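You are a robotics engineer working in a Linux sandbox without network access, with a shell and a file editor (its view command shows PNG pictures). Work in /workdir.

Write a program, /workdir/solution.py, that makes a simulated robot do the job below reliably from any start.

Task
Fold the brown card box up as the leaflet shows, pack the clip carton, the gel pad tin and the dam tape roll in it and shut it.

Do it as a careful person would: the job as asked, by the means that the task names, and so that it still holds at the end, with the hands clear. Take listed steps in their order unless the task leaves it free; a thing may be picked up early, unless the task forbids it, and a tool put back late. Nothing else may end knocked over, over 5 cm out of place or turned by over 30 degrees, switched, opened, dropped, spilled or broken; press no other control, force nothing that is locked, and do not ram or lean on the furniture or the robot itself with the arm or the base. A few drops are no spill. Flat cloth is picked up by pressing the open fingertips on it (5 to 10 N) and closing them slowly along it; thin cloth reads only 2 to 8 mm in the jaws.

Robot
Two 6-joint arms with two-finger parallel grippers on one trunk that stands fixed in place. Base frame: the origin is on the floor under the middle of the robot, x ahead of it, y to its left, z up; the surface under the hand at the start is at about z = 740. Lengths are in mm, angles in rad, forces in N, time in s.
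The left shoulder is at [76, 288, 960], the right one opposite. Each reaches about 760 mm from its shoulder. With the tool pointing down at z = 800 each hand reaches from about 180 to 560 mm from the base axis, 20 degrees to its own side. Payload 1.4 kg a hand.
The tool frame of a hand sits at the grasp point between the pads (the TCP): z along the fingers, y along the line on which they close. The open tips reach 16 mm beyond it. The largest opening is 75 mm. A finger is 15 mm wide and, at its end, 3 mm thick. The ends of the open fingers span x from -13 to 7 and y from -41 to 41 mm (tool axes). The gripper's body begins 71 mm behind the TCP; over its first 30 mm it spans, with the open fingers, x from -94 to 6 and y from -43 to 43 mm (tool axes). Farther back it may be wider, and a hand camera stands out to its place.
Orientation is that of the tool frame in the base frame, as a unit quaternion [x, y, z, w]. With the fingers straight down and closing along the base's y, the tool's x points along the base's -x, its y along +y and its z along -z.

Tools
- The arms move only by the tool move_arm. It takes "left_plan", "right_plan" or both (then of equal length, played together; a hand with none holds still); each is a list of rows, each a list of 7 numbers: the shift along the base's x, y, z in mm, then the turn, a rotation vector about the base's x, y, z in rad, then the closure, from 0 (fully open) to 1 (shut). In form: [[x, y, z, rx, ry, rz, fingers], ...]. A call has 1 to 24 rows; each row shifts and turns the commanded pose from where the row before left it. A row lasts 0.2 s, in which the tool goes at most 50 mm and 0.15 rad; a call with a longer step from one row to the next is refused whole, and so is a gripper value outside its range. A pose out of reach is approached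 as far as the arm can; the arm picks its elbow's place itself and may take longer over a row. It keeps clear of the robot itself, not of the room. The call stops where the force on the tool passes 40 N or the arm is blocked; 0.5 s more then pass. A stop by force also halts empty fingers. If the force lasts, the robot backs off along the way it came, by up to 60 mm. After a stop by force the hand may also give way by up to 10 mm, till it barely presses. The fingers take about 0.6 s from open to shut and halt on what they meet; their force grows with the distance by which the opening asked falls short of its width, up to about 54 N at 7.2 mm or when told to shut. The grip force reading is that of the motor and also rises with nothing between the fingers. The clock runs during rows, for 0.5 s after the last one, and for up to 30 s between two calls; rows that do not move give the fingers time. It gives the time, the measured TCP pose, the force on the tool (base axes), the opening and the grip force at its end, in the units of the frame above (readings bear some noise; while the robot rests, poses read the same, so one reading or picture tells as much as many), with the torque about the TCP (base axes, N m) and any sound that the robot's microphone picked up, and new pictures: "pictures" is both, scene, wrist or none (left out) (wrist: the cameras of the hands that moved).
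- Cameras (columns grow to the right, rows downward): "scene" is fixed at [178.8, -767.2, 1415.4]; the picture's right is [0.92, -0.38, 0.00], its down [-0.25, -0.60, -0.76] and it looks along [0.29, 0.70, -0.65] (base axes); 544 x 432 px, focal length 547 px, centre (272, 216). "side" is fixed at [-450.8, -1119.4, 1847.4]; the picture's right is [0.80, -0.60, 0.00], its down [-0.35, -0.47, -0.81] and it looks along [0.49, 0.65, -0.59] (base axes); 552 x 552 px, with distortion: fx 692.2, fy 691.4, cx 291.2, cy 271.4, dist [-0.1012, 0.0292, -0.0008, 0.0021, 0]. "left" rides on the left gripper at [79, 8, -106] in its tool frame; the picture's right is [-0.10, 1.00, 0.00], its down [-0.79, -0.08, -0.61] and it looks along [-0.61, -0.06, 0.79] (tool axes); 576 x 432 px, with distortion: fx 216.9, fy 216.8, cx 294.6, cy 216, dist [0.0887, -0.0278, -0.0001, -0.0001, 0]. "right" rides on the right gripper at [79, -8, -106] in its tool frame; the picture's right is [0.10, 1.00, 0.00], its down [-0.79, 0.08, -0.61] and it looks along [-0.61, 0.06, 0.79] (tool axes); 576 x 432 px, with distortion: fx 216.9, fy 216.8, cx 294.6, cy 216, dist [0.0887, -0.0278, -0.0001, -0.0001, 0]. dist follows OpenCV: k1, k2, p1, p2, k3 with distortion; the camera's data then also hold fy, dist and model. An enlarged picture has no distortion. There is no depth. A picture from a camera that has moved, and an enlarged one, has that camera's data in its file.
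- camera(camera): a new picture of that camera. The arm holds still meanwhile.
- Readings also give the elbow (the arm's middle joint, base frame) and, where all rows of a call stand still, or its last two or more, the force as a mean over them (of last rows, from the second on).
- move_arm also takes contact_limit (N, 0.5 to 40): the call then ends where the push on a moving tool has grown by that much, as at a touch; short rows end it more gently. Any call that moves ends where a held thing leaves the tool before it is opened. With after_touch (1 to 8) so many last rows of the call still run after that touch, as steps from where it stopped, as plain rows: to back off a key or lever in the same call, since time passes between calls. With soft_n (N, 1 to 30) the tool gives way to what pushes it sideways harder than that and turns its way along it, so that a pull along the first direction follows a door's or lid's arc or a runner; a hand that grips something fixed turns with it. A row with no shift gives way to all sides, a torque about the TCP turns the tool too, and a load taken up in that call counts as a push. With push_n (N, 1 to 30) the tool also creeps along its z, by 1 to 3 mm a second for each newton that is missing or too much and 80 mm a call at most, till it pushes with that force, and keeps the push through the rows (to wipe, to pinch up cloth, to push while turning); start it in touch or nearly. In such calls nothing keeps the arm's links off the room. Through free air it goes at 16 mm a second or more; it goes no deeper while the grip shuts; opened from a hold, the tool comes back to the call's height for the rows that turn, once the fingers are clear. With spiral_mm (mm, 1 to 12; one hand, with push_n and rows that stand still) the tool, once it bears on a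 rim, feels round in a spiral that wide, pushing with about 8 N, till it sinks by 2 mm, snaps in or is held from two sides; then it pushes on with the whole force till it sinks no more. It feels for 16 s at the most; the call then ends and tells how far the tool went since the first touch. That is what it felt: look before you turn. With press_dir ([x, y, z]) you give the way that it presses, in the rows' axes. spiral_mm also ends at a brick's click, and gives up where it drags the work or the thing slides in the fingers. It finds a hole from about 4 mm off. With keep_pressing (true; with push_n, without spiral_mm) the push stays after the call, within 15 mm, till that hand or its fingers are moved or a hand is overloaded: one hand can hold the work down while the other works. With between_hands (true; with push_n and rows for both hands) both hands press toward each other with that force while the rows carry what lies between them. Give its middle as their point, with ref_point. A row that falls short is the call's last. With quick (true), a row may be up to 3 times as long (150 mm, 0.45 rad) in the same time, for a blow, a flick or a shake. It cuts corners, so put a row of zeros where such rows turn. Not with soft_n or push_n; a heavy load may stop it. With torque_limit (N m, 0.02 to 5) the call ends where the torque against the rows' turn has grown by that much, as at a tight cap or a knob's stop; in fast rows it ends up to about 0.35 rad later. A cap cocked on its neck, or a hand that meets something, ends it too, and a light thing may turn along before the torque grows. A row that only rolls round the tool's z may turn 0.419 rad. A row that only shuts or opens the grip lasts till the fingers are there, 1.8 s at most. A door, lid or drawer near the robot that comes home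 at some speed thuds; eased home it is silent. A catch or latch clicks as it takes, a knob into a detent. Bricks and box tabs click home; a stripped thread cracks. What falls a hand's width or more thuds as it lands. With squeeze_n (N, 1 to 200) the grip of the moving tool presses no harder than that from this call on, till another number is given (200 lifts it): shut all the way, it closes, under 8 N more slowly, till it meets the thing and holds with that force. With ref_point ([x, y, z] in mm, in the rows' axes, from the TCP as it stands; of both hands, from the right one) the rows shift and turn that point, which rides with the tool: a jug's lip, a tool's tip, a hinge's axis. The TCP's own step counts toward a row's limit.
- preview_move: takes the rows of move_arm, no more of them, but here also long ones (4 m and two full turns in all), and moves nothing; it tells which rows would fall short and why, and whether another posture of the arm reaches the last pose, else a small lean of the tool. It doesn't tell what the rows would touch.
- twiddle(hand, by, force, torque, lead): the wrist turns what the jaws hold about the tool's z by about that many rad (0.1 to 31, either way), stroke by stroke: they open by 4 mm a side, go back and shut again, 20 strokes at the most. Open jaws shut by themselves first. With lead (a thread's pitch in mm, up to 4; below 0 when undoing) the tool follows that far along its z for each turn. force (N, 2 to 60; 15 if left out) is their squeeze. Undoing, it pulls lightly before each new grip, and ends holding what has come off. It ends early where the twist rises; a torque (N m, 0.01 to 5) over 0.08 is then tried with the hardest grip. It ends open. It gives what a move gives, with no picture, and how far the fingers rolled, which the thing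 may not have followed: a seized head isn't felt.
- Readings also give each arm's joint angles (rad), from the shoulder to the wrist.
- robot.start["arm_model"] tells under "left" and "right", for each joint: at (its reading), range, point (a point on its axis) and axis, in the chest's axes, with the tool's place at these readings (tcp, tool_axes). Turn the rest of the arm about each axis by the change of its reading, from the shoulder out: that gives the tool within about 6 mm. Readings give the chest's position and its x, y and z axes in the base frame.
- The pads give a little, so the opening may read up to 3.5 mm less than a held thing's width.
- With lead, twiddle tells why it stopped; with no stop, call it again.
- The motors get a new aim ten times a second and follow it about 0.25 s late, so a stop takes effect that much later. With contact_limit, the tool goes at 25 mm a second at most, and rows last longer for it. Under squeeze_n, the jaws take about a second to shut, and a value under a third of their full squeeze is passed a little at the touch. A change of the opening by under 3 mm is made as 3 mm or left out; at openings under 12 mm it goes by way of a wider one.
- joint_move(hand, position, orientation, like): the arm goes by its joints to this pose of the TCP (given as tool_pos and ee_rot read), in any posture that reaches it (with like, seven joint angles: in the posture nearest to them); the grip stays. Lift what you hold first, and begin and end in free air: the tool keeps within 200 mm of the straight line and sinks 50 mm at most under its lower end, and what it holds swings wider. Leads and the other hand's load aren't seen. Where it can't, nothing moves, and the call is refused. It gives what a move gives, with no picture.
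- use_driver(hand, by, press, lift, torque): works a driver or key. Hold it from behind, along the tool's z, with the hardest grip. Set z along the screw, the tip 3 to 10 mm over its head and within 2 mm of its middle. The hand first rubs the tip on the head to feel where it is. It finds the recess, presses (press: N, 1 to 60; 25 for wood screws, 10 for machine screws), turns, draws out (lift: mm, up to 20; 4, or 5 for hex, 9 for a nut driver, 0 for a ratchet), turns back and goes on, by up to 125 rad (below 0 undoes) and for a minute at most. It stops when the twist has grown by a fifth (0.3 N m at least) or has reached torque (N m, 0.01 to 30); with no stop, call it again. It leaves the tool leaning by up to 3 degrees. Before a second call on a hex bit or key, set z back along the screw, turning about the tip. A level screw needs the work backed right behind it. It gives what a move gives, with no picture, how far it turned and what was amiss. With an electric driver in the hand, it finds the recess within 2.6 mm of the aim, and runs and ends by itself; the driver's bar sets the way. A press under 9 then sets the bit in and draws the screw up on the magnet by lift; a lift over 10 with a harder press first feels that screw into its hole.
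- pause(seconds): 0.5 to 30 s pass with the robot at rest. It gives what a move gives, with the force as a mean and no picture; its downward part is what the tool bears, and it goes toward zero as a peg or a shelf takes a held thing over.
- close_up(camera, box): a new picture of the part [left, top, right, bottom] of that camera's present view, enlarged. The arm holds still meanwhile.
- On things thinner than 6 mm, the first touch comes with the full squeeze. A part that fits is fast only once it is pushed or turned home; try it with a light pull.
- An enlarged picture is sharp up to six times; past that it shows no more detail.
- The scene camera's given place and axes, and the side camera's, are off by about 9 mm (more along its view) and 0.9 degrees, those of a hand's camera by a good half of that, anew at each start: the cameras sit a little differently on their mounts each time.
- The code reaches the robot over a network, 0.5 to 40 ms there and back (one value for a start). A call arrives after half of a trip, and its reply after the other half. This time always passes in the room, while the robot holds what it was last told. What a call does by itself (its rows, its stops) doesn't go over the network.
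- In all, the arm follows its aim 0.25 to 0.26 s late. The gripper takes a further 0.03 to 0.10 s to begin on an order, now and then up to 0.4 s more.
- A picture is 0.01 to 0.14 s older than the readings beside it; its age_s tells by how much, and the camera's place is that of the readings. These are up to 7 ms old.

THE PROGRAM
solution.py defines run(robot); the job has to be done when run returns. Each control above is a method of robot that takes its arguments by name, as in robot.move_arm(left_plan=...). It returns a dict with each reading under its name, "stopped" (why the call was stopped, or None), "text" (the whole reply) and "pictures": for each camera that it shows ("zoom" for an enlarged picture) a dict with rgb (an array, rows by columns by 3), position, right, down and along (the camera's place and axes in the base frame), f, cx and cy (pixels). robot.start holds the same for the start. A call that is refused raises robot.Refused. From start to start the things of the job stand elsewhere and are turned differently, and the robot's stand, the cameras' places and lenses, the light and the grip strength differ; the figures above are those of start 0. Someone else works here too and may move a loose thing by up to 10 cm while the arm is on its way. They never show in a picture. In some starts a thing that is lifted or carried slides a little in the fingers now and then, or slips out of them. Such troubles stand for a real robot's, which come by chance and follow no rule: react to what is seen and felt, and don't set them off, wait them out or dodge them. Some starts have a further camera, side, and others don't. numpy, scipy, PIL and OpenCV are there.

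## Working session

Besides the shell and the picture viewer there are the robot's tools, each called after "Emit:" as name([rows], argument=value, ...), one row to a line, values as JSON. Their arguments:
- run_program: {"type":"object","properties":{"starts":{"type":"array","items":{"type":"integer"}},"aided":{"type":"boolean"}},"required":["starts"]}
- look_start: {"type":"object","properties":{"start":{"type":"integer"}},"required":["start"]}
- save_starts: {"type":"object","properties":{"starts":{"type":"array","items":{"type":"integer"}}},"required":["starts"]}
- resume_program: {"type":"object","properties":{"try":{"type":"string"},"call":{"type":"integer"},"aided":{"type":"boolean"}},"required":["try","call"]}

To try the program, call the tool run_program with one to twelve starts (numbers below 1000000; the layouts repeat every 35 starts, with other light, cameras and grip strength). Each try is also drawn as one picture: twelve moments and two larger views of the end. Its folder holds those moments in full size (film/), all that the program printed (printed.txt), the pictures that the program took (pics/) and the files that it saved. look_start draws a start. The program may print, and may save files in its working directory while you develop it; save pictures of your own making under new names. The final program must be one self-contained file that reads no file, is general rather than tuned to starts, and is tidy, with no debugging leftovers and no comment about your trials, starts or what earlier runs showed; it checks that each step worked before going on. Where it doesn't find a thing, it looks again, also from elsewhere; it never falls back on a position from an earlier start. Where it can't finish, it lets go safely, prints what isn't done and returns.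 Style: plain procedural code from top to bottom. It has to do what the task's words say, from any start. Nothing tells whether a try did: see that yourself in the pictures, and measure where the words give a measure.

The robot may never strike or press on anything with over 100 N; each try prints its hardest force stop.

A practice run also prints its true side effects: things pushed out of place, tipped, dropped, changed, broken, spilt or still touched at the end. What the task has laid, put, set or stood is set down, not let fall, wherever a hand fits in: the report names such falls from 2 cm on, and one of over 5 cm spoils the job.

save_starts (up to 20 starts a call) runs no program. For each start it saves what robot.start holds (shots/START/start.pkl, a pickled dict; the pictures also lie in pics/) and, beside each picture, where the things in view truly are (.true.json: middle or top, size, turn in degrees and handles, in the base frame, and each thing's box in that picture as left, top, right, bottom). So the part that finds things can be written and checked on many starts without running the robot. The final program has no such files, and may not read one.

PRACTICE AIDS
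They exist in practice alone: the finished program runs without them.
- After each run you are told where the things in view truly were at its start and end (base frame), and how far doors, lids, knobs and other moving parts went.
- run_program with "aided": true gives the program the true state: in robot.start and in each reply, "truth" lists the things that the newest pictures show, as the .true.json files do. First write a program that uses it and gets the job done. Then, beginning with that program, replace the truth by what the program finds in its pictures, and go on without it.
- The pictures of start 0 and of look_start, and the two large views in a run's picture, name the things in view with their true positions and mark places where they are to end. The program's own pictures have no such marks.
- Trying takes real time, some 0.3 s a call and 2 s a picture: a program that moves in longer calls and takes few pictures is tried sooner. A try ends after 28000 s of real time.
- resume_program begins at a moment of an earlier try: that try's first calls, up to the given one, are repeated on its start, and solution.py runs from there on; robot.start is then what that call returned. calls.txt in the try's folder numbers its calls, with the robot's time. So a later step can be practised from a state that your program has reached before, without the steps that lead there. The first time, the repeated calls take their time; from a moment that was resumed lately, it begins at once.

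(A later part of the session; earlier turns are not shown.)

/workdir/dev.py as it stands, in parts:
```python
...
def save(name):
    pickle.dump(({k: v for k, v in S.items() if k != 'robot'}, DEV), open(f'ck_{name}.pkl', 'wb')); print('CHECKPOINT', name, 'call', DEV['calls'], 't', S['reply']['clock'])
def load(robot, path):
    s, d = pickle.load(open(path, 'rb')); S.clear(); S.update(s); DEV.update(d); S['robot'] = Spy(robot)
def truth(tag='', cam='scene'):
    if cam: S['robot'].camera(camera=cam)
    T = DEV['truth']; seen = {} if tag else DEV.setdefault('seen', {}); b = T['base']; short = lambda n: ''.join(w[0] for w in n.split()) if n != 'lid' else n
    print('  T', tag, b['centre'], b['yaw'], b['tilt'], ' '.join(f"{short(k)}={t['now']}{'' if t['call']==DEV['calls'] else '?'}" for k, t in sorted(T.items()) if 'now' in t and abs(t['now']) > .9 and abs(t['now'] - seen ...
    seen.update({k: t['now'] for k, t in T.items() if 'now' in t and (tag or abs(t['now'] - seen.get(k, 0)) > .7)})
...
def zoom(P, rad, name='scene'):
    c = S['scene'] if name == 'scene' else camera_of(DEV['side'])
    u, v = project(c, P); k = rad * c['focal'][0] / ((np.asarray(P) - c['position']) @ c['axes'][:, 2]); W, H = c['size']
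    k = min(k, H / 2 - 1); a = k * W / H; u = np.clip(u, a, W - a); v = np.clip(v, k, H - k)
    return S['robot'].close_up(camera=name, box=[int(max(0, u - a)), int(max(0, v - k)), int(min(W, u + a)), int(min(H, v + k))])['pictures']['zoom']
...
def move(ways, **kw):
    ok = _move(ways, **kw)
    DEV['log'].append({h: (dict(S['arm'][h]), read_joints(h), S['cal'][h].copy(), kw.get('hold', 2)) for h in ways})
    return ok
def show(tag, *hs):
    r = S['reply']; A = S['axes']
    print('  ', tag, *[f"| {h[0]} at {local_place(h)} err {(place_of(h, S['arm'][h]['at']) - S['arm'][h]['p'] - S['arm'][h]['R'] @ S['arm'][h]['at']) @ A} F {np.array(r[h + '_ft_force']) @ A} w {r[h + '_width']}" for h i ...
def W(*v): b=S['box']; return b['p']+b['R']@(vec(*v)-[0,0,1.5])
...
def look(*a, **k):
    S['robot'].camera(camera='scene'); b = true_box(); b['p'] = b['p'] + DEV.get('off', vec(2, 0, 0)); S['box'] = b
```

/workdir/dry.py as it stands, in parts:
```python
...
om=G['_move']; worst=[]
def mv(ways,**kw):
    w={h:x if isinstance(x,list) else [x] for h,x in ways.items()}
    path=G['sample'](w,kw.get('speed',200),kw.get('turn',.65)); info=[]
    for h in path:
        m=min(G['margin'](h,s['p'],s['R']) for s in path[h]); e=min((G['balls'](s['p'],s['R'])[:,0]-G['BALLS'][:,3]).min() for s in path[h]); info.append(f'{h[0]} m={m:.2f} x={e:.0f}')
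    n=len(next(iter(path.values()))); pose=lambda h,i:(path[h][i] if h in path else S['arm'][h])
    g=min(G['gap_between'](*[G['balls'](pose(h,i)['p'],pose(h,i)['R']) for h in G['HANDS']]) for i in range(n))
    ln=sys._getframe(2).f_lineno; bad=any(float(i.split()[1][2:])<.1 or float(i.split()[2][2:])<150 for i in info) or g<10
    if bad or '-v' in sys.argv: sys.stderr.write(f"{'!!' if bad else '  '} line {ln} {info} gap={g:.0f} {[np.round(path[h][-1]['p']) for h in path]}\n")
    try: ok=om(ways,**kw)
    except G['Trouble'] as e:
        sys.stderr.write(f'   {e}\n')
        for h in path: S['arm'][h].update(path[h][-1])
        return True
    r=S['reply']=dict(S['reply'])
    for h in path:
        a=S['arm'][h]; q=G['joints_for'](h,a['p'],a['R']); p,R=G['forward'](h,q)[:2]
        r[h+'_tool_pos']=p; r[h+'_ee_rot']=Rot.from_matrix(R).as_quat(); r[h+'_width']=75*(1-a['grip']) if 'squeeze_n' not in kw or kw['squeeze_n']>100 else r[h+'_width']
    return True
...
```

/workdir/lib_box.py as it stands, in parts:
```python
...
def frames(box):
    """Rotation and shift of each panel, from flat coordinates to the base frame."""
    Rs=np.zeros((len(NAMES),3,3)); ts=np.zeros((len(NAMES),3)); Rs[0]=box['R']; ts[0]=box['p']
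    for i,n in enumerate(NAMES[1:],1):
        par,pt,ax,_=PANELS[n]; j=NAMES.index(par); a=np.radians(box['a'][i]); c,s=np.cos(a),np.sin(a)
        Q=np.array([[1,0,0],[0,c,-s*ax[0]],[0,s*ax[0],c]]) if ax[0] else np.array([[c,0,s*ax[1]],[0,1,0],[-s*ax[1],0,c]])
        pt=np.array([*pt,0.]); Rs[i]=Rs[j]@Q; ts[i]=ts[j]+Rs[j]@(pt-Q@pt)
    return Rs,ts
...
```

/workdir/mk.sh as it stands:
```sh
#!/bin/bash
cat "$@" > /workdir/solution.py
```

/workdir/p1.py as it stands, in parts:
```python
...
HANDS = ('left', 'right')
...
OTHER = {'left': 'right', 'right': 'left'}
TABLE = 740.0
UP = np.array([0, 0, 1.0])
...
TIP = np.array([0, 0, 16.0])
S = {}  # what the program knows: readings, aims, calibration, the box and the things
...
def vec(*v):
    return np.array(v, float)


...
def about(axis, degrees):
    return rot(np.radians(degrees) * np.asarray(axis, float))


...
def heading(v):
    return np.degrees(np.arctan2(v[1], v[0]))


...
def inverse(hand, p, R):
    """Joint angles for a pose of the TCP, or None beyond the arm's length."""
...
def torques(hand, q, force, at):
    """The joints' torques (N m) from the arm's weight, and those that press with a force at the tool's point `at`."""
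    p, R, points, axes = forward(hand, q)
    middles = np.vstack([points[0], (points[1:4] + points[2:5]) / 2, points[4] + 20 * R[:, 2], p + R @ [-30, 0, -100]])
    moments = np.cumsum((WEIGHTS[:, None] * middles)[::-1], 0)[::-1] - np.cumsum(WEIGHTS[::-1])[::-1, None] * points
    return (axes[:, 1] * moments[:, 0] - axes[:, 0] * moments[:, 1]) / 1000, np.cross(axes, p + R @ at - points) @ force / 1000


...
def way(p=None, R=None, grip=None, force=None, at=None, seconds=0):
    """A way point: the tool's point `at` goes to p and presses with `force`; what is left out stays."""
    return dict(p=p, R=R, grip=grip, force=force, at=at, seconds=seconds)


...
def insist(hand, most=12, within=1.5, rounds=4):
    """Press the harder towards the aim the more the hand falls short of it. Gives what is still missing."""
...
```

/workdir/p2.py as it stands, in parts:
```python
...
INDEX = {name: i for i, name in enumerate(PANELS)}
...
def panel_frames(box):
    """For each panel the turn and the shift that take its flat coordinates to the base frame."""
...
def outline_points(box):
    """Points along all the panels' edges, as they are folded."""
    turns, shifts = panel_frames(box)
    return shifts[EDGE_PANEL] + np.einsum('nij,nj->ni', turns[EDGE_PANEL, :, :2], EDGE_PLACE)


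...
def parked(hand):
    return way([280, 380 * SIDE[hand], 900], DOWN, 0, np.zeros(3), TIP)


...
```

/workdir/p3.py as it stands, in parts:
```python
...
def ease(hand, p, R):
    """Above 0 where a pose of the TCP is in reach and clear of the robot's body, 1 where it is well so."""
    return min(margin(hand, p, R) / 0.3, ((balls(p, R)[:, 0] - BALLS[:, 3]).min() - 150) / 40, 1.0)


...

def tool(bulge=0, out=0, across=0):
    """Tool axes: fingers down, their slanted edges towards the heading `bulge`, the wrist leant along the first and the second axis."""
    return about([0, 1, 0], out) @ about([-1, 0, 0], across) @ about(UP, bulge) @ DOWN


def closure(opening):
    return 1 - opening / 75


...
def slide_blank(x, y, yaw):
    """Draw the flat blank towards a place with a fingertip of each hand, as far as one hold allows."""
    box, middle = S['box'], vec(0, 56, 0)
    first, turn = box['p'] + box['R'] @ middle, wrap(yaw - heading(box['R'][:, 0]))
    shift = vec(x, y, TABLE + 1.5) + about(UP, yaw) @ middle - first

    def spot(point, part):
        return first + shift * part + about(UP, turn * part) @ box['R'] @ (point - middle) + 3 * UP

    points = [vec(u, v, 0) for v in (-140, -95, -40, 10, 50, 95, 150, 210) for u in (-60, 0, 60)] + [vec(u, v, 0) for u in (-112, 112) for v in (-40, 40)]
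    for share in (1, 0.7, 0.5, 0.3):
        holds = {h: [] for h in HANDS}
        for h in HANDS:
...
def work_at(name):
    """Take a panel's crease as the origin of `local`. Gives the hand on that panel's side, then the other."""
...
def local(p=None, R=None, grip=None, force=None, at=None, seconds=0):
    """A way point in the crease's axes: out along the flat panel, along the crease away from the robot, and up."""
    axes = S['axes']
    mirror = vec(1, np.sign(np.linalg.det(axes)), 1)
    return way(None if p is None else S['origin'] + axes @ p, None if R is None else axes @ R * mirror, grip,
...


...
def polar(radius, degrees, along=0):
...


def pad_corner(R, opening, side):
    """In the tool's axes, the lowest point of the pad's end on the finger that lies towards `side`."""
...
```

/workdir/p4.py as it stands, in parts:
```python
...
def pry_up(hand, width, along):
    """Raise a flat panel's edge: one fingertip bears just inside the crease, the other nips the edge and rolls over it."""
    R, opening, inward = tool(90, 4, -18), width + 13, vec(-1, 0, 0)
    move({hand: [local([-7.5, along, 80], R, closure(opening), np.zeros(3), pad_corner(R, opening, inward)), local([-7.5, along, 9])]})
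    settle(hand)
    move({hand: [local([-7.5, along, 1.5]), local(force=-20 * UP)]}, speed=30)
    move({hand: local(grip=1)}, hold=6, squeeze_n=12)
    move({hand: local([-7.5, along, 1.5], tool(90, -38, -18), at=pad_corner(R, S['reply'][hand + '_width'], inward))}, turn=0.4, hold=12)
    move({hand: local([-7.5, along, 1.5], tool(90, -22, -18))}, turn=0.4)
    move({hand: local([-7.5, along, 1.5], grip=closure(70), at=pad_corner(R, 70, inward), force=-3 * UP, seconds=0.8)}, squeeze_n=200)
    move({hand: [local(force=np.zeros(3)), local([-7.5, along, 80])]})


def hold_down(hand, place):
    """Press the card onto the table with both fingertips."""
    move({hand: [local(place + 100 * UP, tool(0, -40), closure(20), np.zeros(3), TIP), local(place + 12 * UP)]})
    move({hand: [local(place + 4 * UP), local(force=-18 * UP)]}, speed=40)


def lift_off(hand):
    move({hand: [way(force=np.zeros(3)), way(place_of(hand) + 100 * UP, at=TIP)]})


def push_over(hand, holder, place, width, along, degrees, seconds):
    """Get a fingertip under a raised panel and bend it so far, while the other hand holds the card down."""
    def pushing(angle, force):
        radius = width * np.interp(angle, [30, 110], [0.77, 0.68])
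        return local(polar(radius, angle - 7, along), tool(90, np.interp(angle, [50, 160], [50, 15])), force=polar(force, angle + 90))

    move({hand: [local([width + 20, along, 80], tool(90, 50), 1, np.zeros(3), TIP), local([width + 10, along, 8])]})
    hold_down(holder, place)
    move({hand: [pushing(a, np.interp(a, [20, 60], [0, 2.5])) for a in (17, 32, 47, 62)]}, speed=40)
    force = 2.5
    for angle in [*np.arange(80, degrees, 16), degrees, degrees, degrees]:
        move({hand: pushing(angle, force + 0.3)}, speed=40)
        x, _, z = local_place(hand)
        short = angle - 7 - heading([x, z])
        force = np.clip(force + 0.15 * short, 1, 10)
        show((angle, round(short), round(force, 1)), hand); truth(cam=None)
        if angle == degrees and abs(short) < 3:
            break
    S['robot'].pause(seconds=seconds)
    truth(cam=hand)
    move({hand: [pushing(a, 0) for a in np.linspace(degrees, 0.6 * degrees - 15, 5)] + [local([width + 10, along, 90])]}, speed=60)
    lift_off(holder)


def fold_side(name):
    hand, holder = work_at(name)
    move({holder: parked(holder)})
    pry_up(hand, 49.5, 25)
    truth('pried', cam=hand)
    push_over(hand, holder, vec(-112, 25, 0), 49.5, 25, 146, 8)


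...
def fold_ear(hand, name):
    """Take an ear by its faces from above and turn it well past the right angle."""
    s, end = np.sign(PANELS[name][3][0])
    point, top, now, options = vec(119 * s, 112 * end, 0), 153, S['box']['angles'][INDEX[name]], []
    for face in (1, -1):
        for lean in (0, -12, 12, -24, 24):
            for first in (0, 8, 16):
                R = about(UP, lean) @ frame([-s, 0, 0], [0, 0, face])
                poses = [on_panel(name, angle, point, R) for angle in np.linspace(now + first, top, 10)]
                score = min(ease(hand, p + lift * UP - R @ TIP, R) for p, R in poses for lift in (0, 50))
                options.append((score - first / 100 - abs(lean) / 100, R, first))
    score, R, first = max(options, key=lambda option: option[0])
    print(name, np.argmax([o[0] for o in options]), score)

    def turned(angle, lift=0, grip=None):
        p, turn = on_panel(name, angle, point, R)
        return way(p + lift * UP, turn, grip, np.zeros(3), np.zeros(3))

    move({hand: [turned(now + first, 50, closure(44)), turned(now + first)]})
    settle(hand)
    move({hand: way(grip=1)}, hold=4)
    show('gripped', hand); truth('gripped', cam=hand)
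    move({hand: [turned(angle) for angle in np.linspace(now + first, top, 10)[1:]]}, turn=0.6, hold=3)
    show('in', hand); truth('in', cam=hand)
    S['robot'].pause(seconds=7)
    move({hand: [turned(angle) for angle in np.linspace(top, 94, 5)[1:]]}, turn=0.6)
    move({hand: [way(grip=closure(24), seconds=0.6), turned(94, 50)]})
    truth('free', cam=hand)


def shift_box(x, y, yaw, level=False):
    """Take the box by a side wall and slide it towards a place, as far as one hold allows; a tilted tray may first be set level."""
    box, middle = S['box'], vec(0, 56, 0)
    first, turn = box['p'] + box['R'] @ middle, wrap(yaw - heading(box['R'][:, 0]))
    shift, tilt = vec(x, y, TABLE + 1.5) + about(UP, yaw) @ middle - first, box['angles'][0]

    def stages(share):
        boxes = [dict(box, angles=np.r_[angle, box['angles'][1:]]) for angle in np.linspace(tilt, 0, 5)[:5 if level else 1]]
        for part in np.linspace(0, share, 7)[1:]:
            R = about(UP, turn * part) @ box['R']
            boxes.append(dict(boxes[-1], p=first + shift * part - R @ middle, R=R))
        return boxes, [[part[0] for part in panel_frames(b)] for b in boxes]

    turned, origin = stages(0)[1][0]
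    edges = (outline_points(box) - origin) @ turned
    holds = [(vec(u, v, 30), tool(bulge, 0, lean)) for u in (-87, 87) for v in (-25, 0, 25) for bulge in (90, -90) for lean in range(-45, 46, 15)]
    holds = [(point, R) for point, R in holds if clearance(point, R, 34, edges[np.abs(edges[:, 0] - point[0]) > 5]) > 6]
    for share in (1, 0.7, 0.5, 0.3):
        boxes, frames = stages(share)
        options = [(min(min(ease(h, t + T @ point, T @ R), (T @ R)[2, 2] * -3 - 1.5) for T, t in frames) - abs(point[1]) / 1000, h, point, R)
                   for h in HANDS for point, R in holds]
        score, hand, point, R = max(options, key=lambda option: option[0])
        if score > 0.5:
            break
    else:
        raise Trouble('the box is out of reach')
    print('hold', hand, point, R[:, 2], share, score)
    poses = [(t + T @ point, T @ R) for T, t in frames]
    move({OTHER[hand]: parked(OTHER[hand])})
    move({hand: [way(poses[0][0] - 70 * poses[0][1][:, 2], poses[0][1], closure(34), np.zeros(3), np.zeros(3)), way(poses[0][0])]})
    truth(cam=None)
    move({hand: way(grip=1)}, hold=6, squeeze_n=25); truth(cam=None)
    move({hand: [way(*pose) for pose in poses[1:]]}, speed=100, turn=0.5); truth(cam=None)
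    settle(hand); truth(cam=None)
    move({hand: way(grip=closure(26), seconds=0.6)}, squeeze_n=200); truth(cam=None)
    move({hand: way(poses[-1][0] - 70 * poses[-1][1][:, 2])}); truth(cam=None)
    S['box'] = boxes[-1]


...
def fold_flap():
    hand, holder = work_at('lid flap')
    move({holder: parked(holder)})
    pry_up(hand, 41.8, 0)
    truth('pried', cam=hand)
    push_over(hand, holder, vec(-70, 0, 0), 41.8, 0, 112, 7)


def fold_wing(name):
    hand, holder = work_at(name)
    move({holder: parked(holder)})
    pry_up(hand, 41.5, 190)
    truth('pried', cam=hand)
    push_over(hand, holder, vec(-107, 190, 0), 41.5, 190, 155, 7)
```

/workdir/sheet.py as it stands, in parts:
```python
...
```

```bash
cd /workdir && python - <<'E'
s=open('p3.py').read()
s=s.replace('''def tool(bulge=0''','''def travel(ways):
    """Take hands to their first way points over the top of the box, then along the rest."""
    top, legs = max(outline_points(S['box'])[:, 2].max() + 35, TABLE + 80), {}
    for h, path in ways.items():
        first, *rest = path if isinstance(path, list) else [path]
        tip = S['arm'][h]['p'] + S['arm'][h]['R'] @ TIP
        legs[h] = [way([*tip[:2], max(tip[2], top)], force=np.zeros(3), at=TIP), dict(first, p=vec(*first['p'][:2], max(first['p'][2], top))), first, *rest]
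    move(legs)


def tool(bulge=0''')
open('p3.py','w').write(s)
s=open('p4.py').read()
s=s.replace('''    move({hand: [local([-7.5, along, 80], R, closure(opening), np.zeros(3), pad_corner(R, opening, inward)), local([-7.5, along, 9])]})
''','''    travel({hand: local([-7.5, along, 9], R, closure(opening), at=pad_corner(R, opening, inward))})
''')
s=s.replace('''def hold_down(hand, place):''','''def hold_down(hand, place, lean=40):''')
s=s.replace('''    move({hand: [local(place + 100 * UP, tool(0, -40), closure(20), np.zeros(3), TIP), local(place + 12 * UP)]})
''','''    travel({hand: local(place + 12 * UP, tool(0, -lean), closure(20), at=TIP)})
''')
s=s.replace("def push_over(hand, holder, place, width, along, degrees, seconds):","def push_over(hand, holder, place, width, along, degrees, lean=40):")
s=s.replace("S['robot'].pause(seconds=seconds)","S['robot'].pause(seconds=7)")
s=s.replace('''    move({hand: [local([width + 20, along, 80], tool(90, 50), 1, np.zeros(3), TIP), local([width + 10, along, 8])]})
    hold_down(holder, place)
''','''    travel({hand: local([width + 12, along, 8], tool(90, 50), 1, at=TIP)})
    hold_down(holder, place, lean)
''')
s=s.replace("49.5, 25, 146, 8)","49.5, 25, 140)").replace("vec(-70, 0, 0), 41.8, 0, 112, 7)","vec(-55, 0, 0), 41.8, 0, 110, 25)").replace("190, 155, 7)","190, 155)")
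s=s.replace("move({holder: parked(holder)})","travel({holder: parked(holder)})").replace("move({OTHER[hand]: parked(OTHER[hand])})","travel({OTHER[hand]: parked(OTHER[hand])})")
s=s.replace("def shift_box(x, y, yaw, level=False):","def shift_box(x, y, yaw, tilt=0):")
s=s.replace("a tilted tray may first be set level.","on the way the tray is given a tilt.")
s=s.replace("shift, tilt = vec(x, y, TABLE + 1.5) + about(UP, yaw) @ middle - first, box['angles'][0]","shift = vec(x, y, TABLE + 1.5) + about(UP, yaw) @ middle - first")
s=s.replace("for angle in np.linspace(tilt, 0, 5)[:5 if level else 1]]","for angle in np.linspace(box['angles'][0], tilt, 2 + int(abs(tilt - box['angles'][0]) / 10))]")
i=s.index("    move({hand: [way(poses[0][0] - 70"); j=s.index("    S['box'] = boxes[-1]")
s=s[:i]+'''    travel({hand: [way(poses[0][0] - 60 * poses[0][1][:, 2], poses[0][1], closure(34), at=np.zeros(3)), way(poses[0][0])]})
    move({hand: way(grip=1)}, hold=4); truth(cam=None)
    move({hand: [way(*pose, force=-2.5 * UP) for pose in poses[1:]]}, speed=100, turn=0.5); truth(cam=None)
    move({hand: [way(force=np.zeros(3)), way(grip=closure(26), seconds=0.8), way(poses[-1][0] - 60 * poses[-1][1][:, 2])]}); truth(cam=None)
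'''+s[j:]
s=s.replace("- abs(point[1]) / 1000, h, point, R)","- abs(point[1] - box['angles'][0]) / 1000, h, point, R)")
s+='''

def shut_lid():
    """One hand bends the back wall and the lid over, while the other backs the box and then tucks the flap in."""
    behind, ahead = work_at('back wall')

    def fork(wall, lid, force):
        tip = polar(49.3, wall) + polar(32, wall + lid) + polar(2, wall + lid - 90)
        across = tip - polar(27, wall) - polar(1.5, wall - 90)
        R, opening = tool(90, min(68, 180 - heading(across[::2]))), np.linalg.norm(across)
        return local(tip, R, closure(opening), polar(force, wall + lid + 90), vec(0, np.sign(R[2, 1]) * opening / 2, 16))

    def on_flap(lid, flap, off=0):
        return polar(49.3, 90) + polar(127.9, 90 + lid) + polar(28, 90 + lid + flap) + polar(2 + off, lid + flap)

    travel({ahead: [local([-165, 0, 45], tool(90, -58), 1, at=TIP), local([-141, 0, 36])], behind: dict(fork(55, 0, 0), p=local([190, 0, 70])['p'])})
    truth('ready', cam='scene'); save('ready')
    for state in ((55, 0, 0), (70, 8, 1), (88, 24, 2), (90, 40, 2.5), (90, 55, 3), (90, 67, 3.3)):
        move({behind: fork(*state)}, speed=50); show(state, behind, ahead); truth(cam=None)
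    insist(behind, 6, 2.5, 2); show('lid', behind); truth(cam=None)
    save('lid')
    flap = S['box']['angles'][INDEX['lid flap']]
    move({ahead: [local([-175, 0, 55]), local([-175, 0, 95], tool(90, -55)), local(on_flap(67, flap, 12))]}, speed=80); show('front', behind, ahead); truth(cam=ahead)
    for angle in np.linspace(flap, 108, 5):
        push = (angle - flap) / 11
        move({ahead: local(on_flap(67, angle), force=vec(push, 0, 0)), behind: local(force=vec(-0.7 * push - 1.3, 0, -3))}, speed=30); show(round(angle), behind, ahead); truth(cam=None)
    for lid in (72, 77):
        move({ahead: local(on_flap(lid, 106)), behind: dict(fork(90, lid, 0), force=None)}, speed=30); show(lid, behind, ahead); truth(cam=None)
    save('tucked')
    move({ahead: [local(force=np.zeros(3)), local([-170, 0, 75]), local([-150, 0, 115]), local([-112, 0, 100], tool(90, -35))], behind: local(force=vec(-1.5, 0, -4))}, speed=60); show('away', behind, ahead); truth(cam=None)
    move({ahead: local([-112, 0, 51], force=-4 * UP), behind: fork(90, 90, 3)}, speed=30); show('down', behind, ahead); truth(cam=None)
    move({ahead: local(force=-12 * UP)}); show('press', behind, ahead); truth(cam=None)
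    S['robot'].pause(seconds=10); truth(cam=None)
    move({behind: [local(force=np.zeros(3)), local([30, 0, 100])]}); truth(cam=None)
    lift_off(ahead); truth(cam=None)
'''
open('p4.py','w').write(s)
s=open('dry.py').read()
s=s.replace("info.append(f'{h[0]} m={m:.2f} x={e:.0f}')","""pts=surface(); c=min(G['clearance'](s['p'],s['R'],75*(1-s['grip']),pts[np.linalg.norm((pts-s['p']-s['R']@[0,0,16])@s['R']*[1,0.4,1],axis=1)>32]) for s in path[h]); info.append(f'{h[0]} m={m:.2f} x={e:.0f} c={c:.0f}')""")
s=s.replace("or float(i.split()[2][2:])<150","or float(i.split()[2][2:])<150 or float(i.split()[3][2:])<3")
s=s.replace("def mv(ways","""GX,GY=[a.ravel() for a in np.meshgrid(np.arange(-140,140,8.),np.arange(-180,290,8.))]
def surface():
    T,t=G['panel_frames'](S['box'])
    return np.vstack([G['outline_points'](S['box'])]+[np.c_[GX,GY][G['within'](p[3],GX,GY)]@T[i][:,:2].T+t[i] for i,p in enumerate(G['PANELS'].values())])
def mv(ways""")
s=s.replace("ln=sys._getframe(2).f_lineno;","fr=sys._getframe(2); fr=fr.f_back if fr.f_code.co_name=='travel' else fr; ln=f'{fr.f_lineno} {fr.f_code.co_name}';")
open('dry.py','w').write(s)
E
cat > x4.py <<'E'
def seta(**k):
    for n,a in k.items(): S['box']['angles'][INDEX[n.replace('_',' ')]]=a
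def park(): travel({h:parked(h) for h in HANDS})
def run(robot):
    load(robot,'/workdir/runs/055_start12/ck_preflap.pkl')
    fold_flap(); seta(lid_flap=62)
    park(); look(); truth('flap'); save('flap')
    shift_box(255,0,-90,S['box']['angles'][0]); park(); b=S['box']; look(); print(b['p'],S['box']['p']); truth('shifted'); save('prewing')
    if S['box']['angles'][0]<20: return
    for n in ('left lid wing','right lid wing'): fold_wing(n); truth(n); seta(**{n:90})
    park(); look(); truth('wings'); zoom(W(0,150,20),200); save('wings')
    shift_box(365,-30,0); park(); b=S['box']; look(); print(b['p'],S['box']['p']); truth('shifted'); save('preshut')
    if 'Fake' in str(robot): shut_lid()
E
./mk.sh p1.py p2.py p3.py p4.py dev.py x4.py; python dry.py -p
```

```text
hold right [87. 25. 30.] [ 0.   0.7 -0.7] 1 0.9847
[255.    0.  741.5] [255.    0.  741.5]!! line 882 shift_box ['r m=0.52 x=385 c=-0'] gap=284 [array([449., -28., 793.])]
!! line 883 shift_box ['r m=0.52 x=194 c=-13'] gap=284 [array([310., -87., 793.])]
!! line 884 shift_box ['r m=0.73 x=189 c=-13'] gap=343 [array([305., -87., 853.])]
Traceback (most recent call last):
  File "/workdir/dry.py", line 38, in <module>
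    with contextlib.redirect_stdout(sys.stdout if "-p" in sys.argv else io.StringIO()): G['run'](Fake())
                                                                                        ~~~~~~~~^^^^^^^^
  File "<string>", line 1082, in run
  File "<string>", line 877, in shift_box
Trouble: the box is out of reach
```

```bash
cd /workdir && python - <<'E'
s=open('p4.py').read()
i=s.index("        boxes = [dict(box, angles=np.r_[angle"); j=s.index("        return boxes, [[part[0]")
s=s[:i]+'''        turns = [(part, about(UP, turn * part) @ box['R']) for part in np.linspace(0, share, 7)]
        boxes = [dict(box, p=first + shift * part - R @ middle, R=R) for part, R in turns]
        if share == 1:
            boxes += [dict(boxes[-1], angles=np.r_[angle, box['angles'][1:]]) for angle in np.linspace(box['angles'][0], tilt, 5)[1:]]
'''+s[j:]
s=s.replace("on the way the tray is given a tilt.","there the tray is given a tilt.")
open('p4.py','w').write(s)
s=open('dry.py').read()
s=s.replace("if bad or '-v'","if (bad and 'shift_box' not in ln) or '-v'")
open('dry.py','w').write(s)
E
./mk.sh p1.py p2.py p3.py p4.py dev.py x4.py; python dry.py -p
```

```text
hold right [87. 25. 30.] [ 0.   0.7 -0.7] 1 0.9847
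[255.    0.  741.5] [255.    0.  741.5]
hold right [-87.   0.  30.] [ 0.   0.5 -0.9] 1 0.6879372454367958
[365.  -30.  741.5] [365.  -30.  741.5]
dry ok   the right hand does not reach [302.  87. 903.]
!! line 985 shut_lid ['r m=0.32 x=173 c=20', 'l m=0.06 x=173 c=45'] gap=337 [array([ 365., -116.,  786.]), array([365., 254., 792.])]
!! line 988 shut_lid ['l m=0.33 x=258 c=-10'] gap=195 [array([365., 112., 788.])]
!! line 988 shut_lid ['l m=0.34 x=258 c=-28'] gap=173 [array([365.,  89., 799.])]
!! line 988 shut_lid ['l m=0.36 x=258 c=-45'] gap=139 [array([365.,  56., 802.])]
!! line 988 shut_lid ['l m=0.41 x=258 c=-46'] gap=128 [array([365.,  45., 799.])]
!! line 988 shut_lid ['l m=0.50 x=258 c=-44'] gap=124 [array([365.,  41., 798.])]
!! line 988 shut_lid ['l m=0.70 x=258 c=-41'] gap=122 [array([365.,  38., 797.])]
!! line 995 shut_lid ['r m=0.58 x=258 c=26', 'l m=0.70 x=258 c=-41'] gap=125 [array([ 365., -115.,  834.]), array([365.,  38., 797.])]
!! line 995 shut_lid ['r m=0.58 x=258 c=23', 'l m=0.70 x=258 c=-41'] gap=121 [array([ 365., -111.,  830.]), array([365.,  38., 797.])]
!! line 995 shut_lid ['r m=0.58 x=258 c=22', 'l m=0.70 x=258 c=-41'] gap=116 [array([ 365., -107.,  826.]), array([365.,  38., 797.])]
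!! line 995 shut_lid ['r m=0.59 x=258 c=24', 'l m=0.70 x=258 c=-41'] gap=110 [array([ 365., -102.,  824.]), array([365.,  38., 797.])]
!! line 995 shut_lid ['r m=0.59 x=258 c=24', 'l m=0.70 x=258 c=-41'] gap=105 [array([365., -96., 822.]), array([365.,  38., 797.])]
!! line 997 shut_lid ['r m=0.59 x=258 c=22', 'l m=0.73 x=258 c=-36'] gap=105 [array([365., -99., 812.]), array([365.,  37., 796.])]
!! line 997 shut_lid ['r m=0.59 x=258 c=15', 'l m=0.78 x=258 c=-27'] gap=103 [array([365., -99., 801.]), array([365.,  36., 796.])]
!! line 999 shut_lid ['r m=0.57 x=258 c=15', 'l m=0.81 x=258 c=-23'] gap=102 [array([365., -82., 855.]), array([365.,  36., 796.])]
!! line 1000 shut_lid ['r m=0.95 x=258 c=16', 'l m=0.82 x=258 c=-20'] gap=86 [array([365., -82., 806.]), array([365.,  33., 794.])]
!! line 1003 shut_lid ['l m=0.91 x=258 c=-20'] gap=86 [array([365.,  95., 842.])]
```

```bash
cd /workdir && python - <<'E'
s=open('p4.py').read()
s=s.replace('''        options = [(min(min(ease(h, t + T @ point, T @ R), (T @ R)[2, 2] * -3 - 1.5) for T, t in frames) - abs(point[1] - box['angles'][0]) / 1000, h, point, R)
''','''        checks = frames + [(T, t + 110 * UP) for T, t in (frames[0], frames[-1])]
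        options = [(min(min(ease(h, t + T @ point, T @ R), (T @ R)[2, 2] * -3 - 1.5) for T, t in checks) - abs(point[1] - box['angles'][0]) / 1000, h, point, R)
''')
s=s.replace("local([190, 0, 70])['p']","local([165, 0, 70])['p']").replace("min(68, 180","min(66, 180")
open('p4.py','w').write(s)
E
./mk.sh p1.py p2.py p3.py p4.py dev.py x4.py; python dry.py -p 2>&1 | head -9
```

```text
!! line 989 shut_lid ['l m=0.36 x=258 c=-12'] gap=196 [array([365., 113., 789.])]
!! line 989 shut_lid ['l m=0.38 x=258 c=-31'] gap=173 [array([365.,  90., 800.])]
!! line 989 shut_lid ['l m=0.40 x=258 c=-45'] gap=140 [array([365.,  56., 803.])]
!! line 989 shut_lid ['l m=0.43 x=258 c=-45'] gap=129 [array([365.,  45., 799.])]
!! line 989 shut_lid ['l m=0.51 x=258 c=-45'] gap=124 [array([365.,  41., 798.])]
!! line 989 shut_lid ['l m=0.70 x=258 c=-41'] gap=122 [array([365.,  38., 797.])]
!! line 996 shut_lid ['r m=0.58 x=258 c=26', 'l m=0.70 x=258 c=-41'] gap=125 [array([ 365., -115.,  834.]), array([365.,  38., 797.])]
!! line 996 shut_lid ['r m=0.58 x=258 c=23', 'l m=0.70 x=258 c=-41'] gap=121 [array([ 365., -111.,  830.]), array([365.,  38., 797.])]
!! line 996 shut_lid ['r m=0.58 x=258 c=22', 'l m=0.70 x=258 c=-41'] gap=116 [array([ 365., -107.,  826.]), array([365.,  38., 797.])]
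```

Emit:
resume_program(try="055_start12", call=314, aided=true)

```text
start 12: the program ran to its end; ended at 688 s after 34 calls; force stops 0; side effects: none; picture: runs/056_start12/film.png
truly, at the start (base frame, mm): brown card box middle [316.0, -39.0, 741.0], turned -86.0 degrees; clip carton middle [433.0, -305.0, 750.0], turned 31.0 degrees; brown card box inside top [318.0, -39.0, 743.0], turned -86.0 degrees; gel pad tin middle [323.0, -341.0, 749.0], turned -97.0 degrees; dam tape roll middle [405.0, 160.0, 749.0], turned -166.0 degrees; brown card box left side middle [308.0, 72.0, 741.0], turned to 0.0 degrees (shut 90.0, open 0.0); brown card box left front ear middle [214.0, 65.0, 741.0], turned to -0.0 degrees (shut 90.0, open 0.0); brown card box front wall middle [223.0, -46.0, 741.0], turned to -0.0 degrees (shut 90.0, open 0.0); brown card box wall top middle [195.0, -48.0, 741.0], turned to -0.0 degrees (shut 90.0, open 0.0); brown card box inner wall middle [168.0, -50.0, 741.0], turned to -0.0 degrees (shut 90.0, open 0.0); brown card box left back ear middle [401.0, 78.0, 741.0], turned to 0.0 degrees (shut 90.0, open 0.0); brown card box back wall middle [410.0, -33.0, 741.0], turned to -0.0 degrees (shut 90.0, open 0.0); brown card box right side middle [324.0, -150.0, 741.0], turned to 0.0 degrees (shut 90.0, open 0.0); brown card box right front ear middle [229.0, -157.0, 741.0], turned to -0.0 degrees (shut 90.0, open 0.0); brown card box left lid wing middle [494.0, 74.0, 741.0], turned to 0.0 degrees (shut 90.0, open 0.0); brown card box right back ear middle [417.0, -143.0, 741.0], turned to 0.0 degrees (shut 90.0, open 0.0)
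truly, at the end (base frame, mm): brown card box middle [245.0, -2.0, 741.0], turned -89.0 degrees; clip carton middle [433.0, -305.0, 750.0], turned 31.0 degrees; brown card box inside top [247.0, -2.0, 743.0], turned -89.0 degrees; gel pad tin middle [323.0, -341.0, 749.0], turned -97.0 degrees; dam tape roll middle [231.0, 260.0, 749.0], turned 80.0 degrees; brown card box right side middle [246.0, -89.0, 766.0], turned to 89.1 degrees (shut 90.0, open 0.0); brown card box right lid wing middle [405.0, -100.0, 816.0], turned to 0.4 degrees (shut 90.0, open 0.0); brown card box left lid wing middle [402.0, 101.0, 816.0], turned to 0.3 degrees (shut 90.0, open 0.0); brown card box left side middle [244.0, 84.0, 766.0], turned to 90.5 degrees (shut 90.0, open 0.0); brown card box right back ear middle [314.0, -60.0, 766.0], turned to 85.1 degrees (shut 90.0, open 0.0); brown card box left back ear middle [311.0, 58.0, 766.0], turned to 86.7 degrees (shut 90.0, open 0.0); brown card box wall top middle [179.0, -3.0, 791.0], turned to 89.1 degrees (shut 90.0, open 0.0); brown card box inner wall middle [183.0, -3.0, 766.0], turned to 90.0 degrees (shut 90.0, open 0.0); brown card box back wall middle [333.0, -1.0, 757.0], turned to 39.9 degrees (shut 90.0, open 0.0); brown card box lid middle [401.0, 0.0, 814.0], turned to -0.2 degrees (shut 90.0, open 0.0); brown card box front wall middle [176.0, -3.0, 766.0], turned to 89.4 degrees (shut 90.0, open 0.0)
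truly, parts that move: brown card box left side turns from 90 (shut) to 0 (open) degrees: 0 at the start, 0 to 90.8 on the way, 90.5 at the end; brown card box left front ear turns from 90 (shut) to 0 (open) degrees: -0 at the start, -0 to -0 on the way, -0 at the end; brown card box front wall turns from 90 (shut) to 0 (open) degrees: -0 at the start, -0 to 89.4 on the way, 89.4 at the end; brown card box wall top turns from 90 (shut) to 0 (open) degrees: -0 at the start, -0 to 89.3 on the way, 89.1 at the end; brown card box inner wall turns from 90 (shut) to 0 (open) degrees: -0 at the start, -0 to 90 on the way, 90 at the end; brown card box left back ear turns from 90 (shut) to 0 (open) degrees: 0 at the start, 0 to 90.7 on the way, 86.7 at the end; brown card box back wall turns from 90 (shut) to 0 (open) degrees: -0 at the start, -0 to 43.2 on the way, 39.9 at the end; brown card box right side turns from 90 (shut) to 0 (open) degrees: 0 at the start, 0 to 89.2 on the way, 89.1 at the end
  T pried [360.0, -68.0, 785.0] 0.0 39 bw=39.8 fw=89.4? iw=90.0 lbe=90.4 lfe=89.6? ls=90.1 lf=16.1 rbe=85.2 rfe=89.6? rs=89.2 wt=89.2
   (np.int64(80), 11, np.float64(4.1)) | l at [13.1 -1.6 25.1] err [ 4.4 -1.6 -3.4] F [ 5.9  3.9 -1.5] w 0.0 gap 42
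  T  [361.0, -68.0, 785.0] 0.0 39 bw=38.8 lf=67.8
   (np.int64(96), -1, np.float64(4.0)) | l at [ 0.2 -1.6 26.2] err [-0.3 -1.6 -2.9] F [ 5.3  4.3 -2.3] w 0.0 gap 30
  T  [361.0, -68.0, 785.0] 0.0 39 lf=94.9
   (110, -6, np.float64(3.1)) | l at [-9.5  2.  27.6] err [-3.2  2.  -0.1] F [ 3.9  0.3 -2.8] w 0.0 gap 18
  T  [361.0, -68.0, 785.0] 0.0 39 lf=113.3
   (110, -5, np.float64(2.3)) | l at [-9.3  2.7 28.1] err [-2.9  2.7  0.4] F [ 3.   0.9 -1.5] w 0.0 gap 18
  T  [361.0, -68.0, 785.0] 0.0 39 lf=112.5
   (110, -5, np.float64(1.5)) | l at [-9.1  2.9 28. ] err [-2.7  2.9  0.3] F [ 2.  -1.  -1.5] w 0.0 gap 19
  T  [361.0, -68.0, 785.0] 0.0 39 
  T  [361.0, -68.0, 785.0] 0.0 39 
  T flap [361.0, -68.0, 785.0] 0.0 39 bw=38.8 fw=89.4 iw=90.0 lbe=90.4 lfe=89.6? ls=90.1 lf=65.3 rbe=85.2? rfe=89.6? rs=89.1 wt=89.1
CHECKPOINT flap call 340 t 667.3
hold right [-87.  25.  30.] [ 0.   0.7 -0.7] 1 0.6461816744370997
  T  [356.0, -79.0, 761.0] 1.0 17 lbe=89.2 lf=65.2
  T  [248.0, -3.0, 762.0] -88.0 18 
  T  [245.0, -2.0, 741.0] -89.0 0 bw=39.9 lbe=86.7
[255.    0.  741.5] [247.   -2.2 741.5]
  T shifted [245.0, -2.0, 741.0] -89.0 0 bw=39.9 fw=89.4 iw=90.0 lbe=86.7 lfe=89.6? ls=90.5 lf=65.2? rbe=85.1 rfe=89.6? rs=89.1 wt=89.1
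CHECKPOINT prewing call 348 t 688.3
```

```bash
cd /workdir && cat > x5.py <<'E'
def run(robot):
    load(robot,'/workdir/runs/056_start12/ck_flap.pkl')
    T,t=[p[0] for p in panel_frames(S['box'])]; p=t+T@vec(-87,25,30); R=T@tool(90,0,-45); hand='right'; work_at('back wall')
    travel({hand: way(p-90*R[:,2],R,closure(34),at=np.zeros(3))}); truth(cam=None)
    for d in (60,40,20,0):
        move({hand:way(p-d*R[:,2])}); show(d,hand); truth(cam=None)
        if d in (40,0): zoom(p,130,'side'); zoom(p,130)
    move({hand: way(grip=1)}, hold=4); truth(cam=None); show('g',hand)
E
./mk.sh p1.py p2.py p3.py p4.py dev.py x5.py
```

```text
(no output)
```

Emit:
resume_program(try="056_start12", call=340, aided=true)

```text
start 12: the program ran to its end; ended at 678 s after 10 calls; force stops 0; side effects: kit box left side is still touched; picture: runs/057_start12/film.png
truly, at the start (base frame, mm): brown card box middle [316.0, -39.0, 741.0], turned -86.0 degrees; clip carton middle [433.0, -305.0, 750.0], turned 31.0 degrees; brown card box inside top [318.0, -39.0, 743.0], turned -86.0 degrees; gel pad tin middle [323.0, -341.0, 749.0], turned -97.0 degrees; dam tape roll middle [405.0, 160.0, 749.0], turned -166.0 degrees; brown card box left side middle [308.0, 72.0, 741.0], turned to 0.0 degrees (shut 90.0, open 0.0); brown card box left front ear middle [214.0, 65.0, 741.0], turned to -0.0 degrees (shut 90.0, open 0.0); brown card box front wall middle [223.0, -46.0, 741.0], turned to -0.0 degrees (shut 90.0, open 0.0); brown card box wall top middle [195.0, -48.0, 741.0], turned to -0.0 degrees (shut 90.0, open 0.0); brown card box inner wall middle [168.0, -50.0, 741.0], turned to -0.0 degrees (shut 90.0, open 0.0); brown card box left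 back ear middle [401.0, 78.0, 741.0], turned to 0.0 degrees (shut 90.0, open 0.0); brown card box back wall middle [410.0, -33.0, 741.0], turned to -0.0 degrees (shut 90.0, open 0.0); brown card box right side middle [324.0, -150.0, 741.0], turned to 0.0 degrees (shut 90.0, open 0.0); brown card box right front ear middle [229.0, -157.0, 741.0], turned to -0.0 degrees (shut 90.0, open 0.0); brown card box left lid wing middle [494.0, 74.0, 741.0], turned to 0.0 degrees (shut 90.0, open 0.0); brown card box right back ear middle [417.0, -143.0, 741.0], turned to 0.0 degrees (shut 90.0, open 0.0)
truly, at the end (base frame, mm): brown card box middle [357.0, -67.0, 785.0], turned 1.0 degrees; clip carton middle [433.0, -305.0, 750.0], turned 31.0 degrees; brown card box inside top [357.0, -65.0, 785.0], turned 1.0 degrees; gel pad tin middle [323.0, -341.0, 749.0], turned -97.0 degrees; dam tape roll middle [231.0, 260.0, 749.0], turned 80.0 degrees; brown card box left side middle [270.0, -53.0, 804.0], turned to 90.3 degrees (shut 90.0, open 0.0); brown card box left back ear middle [297.0, -2.0, 763.0], turned to 90.4 degrees (shut 90.0, open 0.0); brown card box back wall middle [355.0, 11.0, 741.0], turned to 39.0 degrees (shut 90.0, open 0.0); brown card box inner wall middle [357.0, -100.0, 843.0], turned to 90.0 degrees (shut 90.0, open 0.0); brown card box front wall middle [357.0, -106.0, 848.0], turned to 89.4 degrees (shut 90.0, open 0.0); brown card box wall top middle [357.0, -88.0, 865.0], turned to 89.1 degrees (shut 90.0, open 0.0); brown card box left lid wing middle [254.0, 101.0, 742.0], turned to 0.4 degrees (shut 90.0, open 0.0); brown card box right back ear middle [415.0, 2.0, 761.0], turned to 85.1 degrees (shut 90.0, open 0.0); brown card box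 lid middle [354.0, 100.0, 742.0], turned to -0.1 degrees (shut 90.0, open 0.0); brown card box right side middle [443.0, -50.0, 804.0], turned to 89.1 degrees (shut 90.0, open 0.0); brown card box lid flap middle [353.0, 172.0, 760.0], turned to 65.2 degrees (shut 90.0, open 0.0)
truly, parts that move: brown card box left side turns from 90 (shut) to 0 (open) degrees: 0 at the start, 0 to 90.3 on the way, 90.3 at the end; brown card box left front ear turns from 90 (shut) to 0 (open) degrees: -0 at the start, -0 to -0 on the way, -0 at the end; brown card box front wall turns from 90 (shut) to 0 (open) degrees: -0 at the start, -0 to 89.4 on the way, 89.4 at the end; brown card box wall top turns from 90 (shut) to 0 (open) degrees: -0 at the start, -0 to 89.2 on the way, 89.1 at the end; brown card box inner wall turns from 90 (shut) to 0 (open) degrees: -0 at the start, -0 to 90 on the way, 90 at the end; brown card box left back ear turns from 90 (shut) to 0 (open) degrees: 0 at the start, 0 to 90.5 on the way, 90.4 at the end; brown card box back wall turns from 90 (shut) to 0 (open) degrees: -0 at the start, -0 to 40.3 on the way, 39 at the end; brown card box right side turns from 90 (shut) to 0 (open) degrees: 0 at the start, 0 to 89.2 on the way, 89.1 at the end
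  T  [361.0, -68.0, 785.0] 0.0 39 lf=65.3
   60 | r at [-19.6 -87.8  95.5] err [  2.4  -0.8 -15.1] F [-1.1  1.   1.4] w 34.3 gap 264
  T  [361.0, -68.0, 785.0] 0.0 39 
   40 | r at [-17.9 -89.3  77.6] err [  1.9  -2.3 -13.1] F [-0.8  1.5  2.9] w 34.3 gap 267
  T  [361.0, -68.0, 785.0] 0.0 39 
   20 | r at [-16.1 -90.2  58.7] err [  1.6  -3.2 -12.1] F [-0.5  0.9  1.9] w 34.3 gap 270
  T  [361.0, -68.0, 785.0] 0.0 39 
   0 | r at [-13.6 -90.1  39.1] err [  1.8  -3.1 -11.8] F [-0.5  1.   2.1] w 34.3 gap 273
  T  [361.0, -68.0, 785.0] 0.0 39 
  T  [357.0, -67.0, 785.0] 1.0 39 
   g | r at [-13.5 -89.8  39. ] err [  1.9  -2.8 -11.9] F [0.3 0.6 3.7] w 2.2 gap 273
```

```bash
cd /workdir && python sheet.py - -4: 2 1
```

```text
/workdir/runs/057_start12 4
```

View /workdir/pics/s.png

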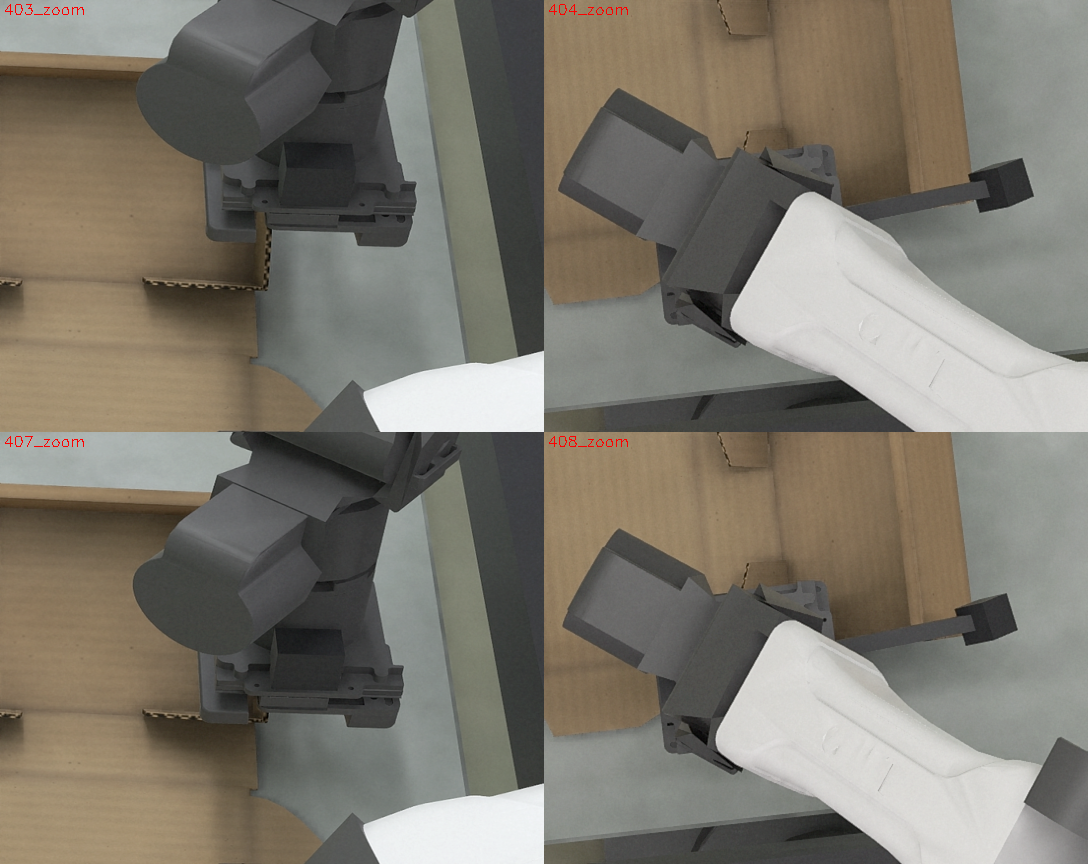

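```bash
cd /workdir && cat > an1.py <<'E'
import pickle,numpy as np,sys
G={}; exec(open('p1.py').read(),G); globals().update(G)
np.set_printoptions(precision=1,suppress=True,linewidth=200)
for f in sys.argv[1:]:
  s,D=pickle.load(open(f,'rb')); S.update(s)
  for h in HANDS:
    rows=[]
    for l in D['log']:
        if h in l:
            a,q,c,hold=l[h]
            if np.linalg.norm(a['force'])==0 and a['p'][2]>800 and a['grip']<1:
                qs=inverse(h,*a['sent'])
                if qs is None: continue
                rows.append(np.r_[(qs-q)*1000,a['sense'],torques(h,q,np.zeros(3),TIP)[0],q])
    R=np.array(rows); print(f[5:16],h,len(R))
    for j in range(6):
        ok=np.abs(R[:,6+j])>.95; y=R[ok,j]; sn=R[ok,6+j]; t=R[ok,12+j]
        A=np.c_[np.ones(len(y)),sn]; x0=np.linalg.lstsq(A,y,rcond=None)[0]
        B=np.c_[A,t,sn*np.abs(t)]; x=np.linalg.lstsq(B,y,rcond=None)[0]
        print('  j',j,ok.sum(),'simple',x0,'rms %.1f'%np.std(y-A@x0),'| full',x,'rms %.1f'%np.std(y-B@x),'torque %.1f..%.1f'%(t.min(),t.max()))
E
python an1.py runs/056_start12/ck_flap.pkl runs/027_start15/ck_p2.pkl
```

```text
056_start12 left 33
  j 0 30 simple [0.2 6. ] rms 4.8 | full [0.2 6.  0.  0. ] rms 4.8 torque 0.0..0.0
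  j 1 32 simple [-1.4 13.9] rms 8.5 | full [ 2.4 -0.6 -0.5  2. ] rms 7.1 torque 2.8..12.0
  j 2 32 simple [-0.6 12.7] rms 10.8 | full [ 22.1 -20.   -4.6   7.1] rms 10.6 torque 2.4..5.1
  j 3 33 simple [-2.4 12.1] rms 8.2 | full [-0.8  6.5 -1.3 17.4] rms 7.8 torque -0.7..0.7
  j 4 25 simple [-1.4 10.3] rms 4.7 | full [ 0.7  7.3 -5.7 19.1] rms 4.4 torque -0.2..0.4
  j 5 31 simple [-2.2  9.2] rms 4.4 | full [ -2.6   9.8 156.9 -68.7] rms 3.5 torque -0.0..0.1
056_start12 right 36
  j 0 28 simple [0.  1.6] rms 4.8 | full [0.  1.6 0.  0. ] rms 4.8 torque 0.0..0.0
  j 1 27 simple [-8.6 15.8] rms 12.7 | full [-18.1   4.7   1.4   1.6] rms 11.9 torque 2.6..12.0
  j 2 29 simple [-7.7  6.5] rms 16.1 | full [-39.3  14.4   6.7  -1.6] rms 16.0 torque 3.9..5.4
  j 3 29 simple [8.3 1.5] rms 12.7 | full [  8.7   0.4 -24.7  -2.3] rms 10.7 torque -0.5..0.8
  j 4 21 simple [-1.6 15.3] rms 6.2 | full [-3.2 12.6 -5.3 18.3] rms 6.0 torque -0.3..0.3
  j 5 28 simple [3.8 5.2] rms 8.5 | full [  4.1   3.8  36.1 123. ] rms 8.1 torque -0.1..0.0
027_start15 left 14
  j 0 14 simple [0.3 5.2] rms 3.3 | full [0.3 5.2 0.  0. ] rms 3.3 torque 0.0..0.0
  j 1 14 simple [-2.3 19.6] rms 4.9 | full [ 0.3  5.4 -0.4  2.3] rms 2.3 torque 3.0..11.7
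  j 2 14 simple [-3.4 15.9] rms 4.0 | full [-5.9 12.2  0.6  0.9] rms 3.9 torque 2.4..5.3
  j 3 14 simple [-1.5 12.3] rms 4.0 | full [-0.5  8.2 -2.9  9.4] rms 3.4 torque -0.7..0.7
  j 4 13 simple [-1.  13.8] rms 2.9 | full [-0.3 11.4 -0.6 11.3] rms 2.6 torque -0.2..0.4
  j 5 14 simple [-0.  11.5] rms 3.0 | full [-0.3 11.1 21.8 30. ] rms 2.9 torque -0.0..0.1
027_start15 right 14
  j 0 13 simple [1.8 3.7] rms 2.2 | full [1.8 3.7 0.  0. ] rms 2.2 torque 0.0..0.0
  j 1 14 simple [-0.1 15.4] rms 2.8 | full [ 2.   9.8 -0.6  1. ] rms 2.5 torque 2.9..12.1
  j 2 13 simple [ 1.6 12.1] rms 5.0 | full [-40.6  30.1   8.9  -3.4] rms 4.0 torque 3.9..5.2
  j 3 14 simple [-4.7 11.9] rms 6.0 | full [ -4.9  13.8 -19.5 -20.8] rms 5.7 torque -0.7..0.9
  j 4 14 simple [ 1.8 13.9] rms 2.7 | full [ 0.6 11.5 -0.2 11.8] rms 2.5 torque -0.4..0.2
  j 5 14 simple [ 1.8 12. ] rms 3.0 | full [  2.   12.4  -2.7 -22.9] rms 3.0 torque -0.1..0.0
```

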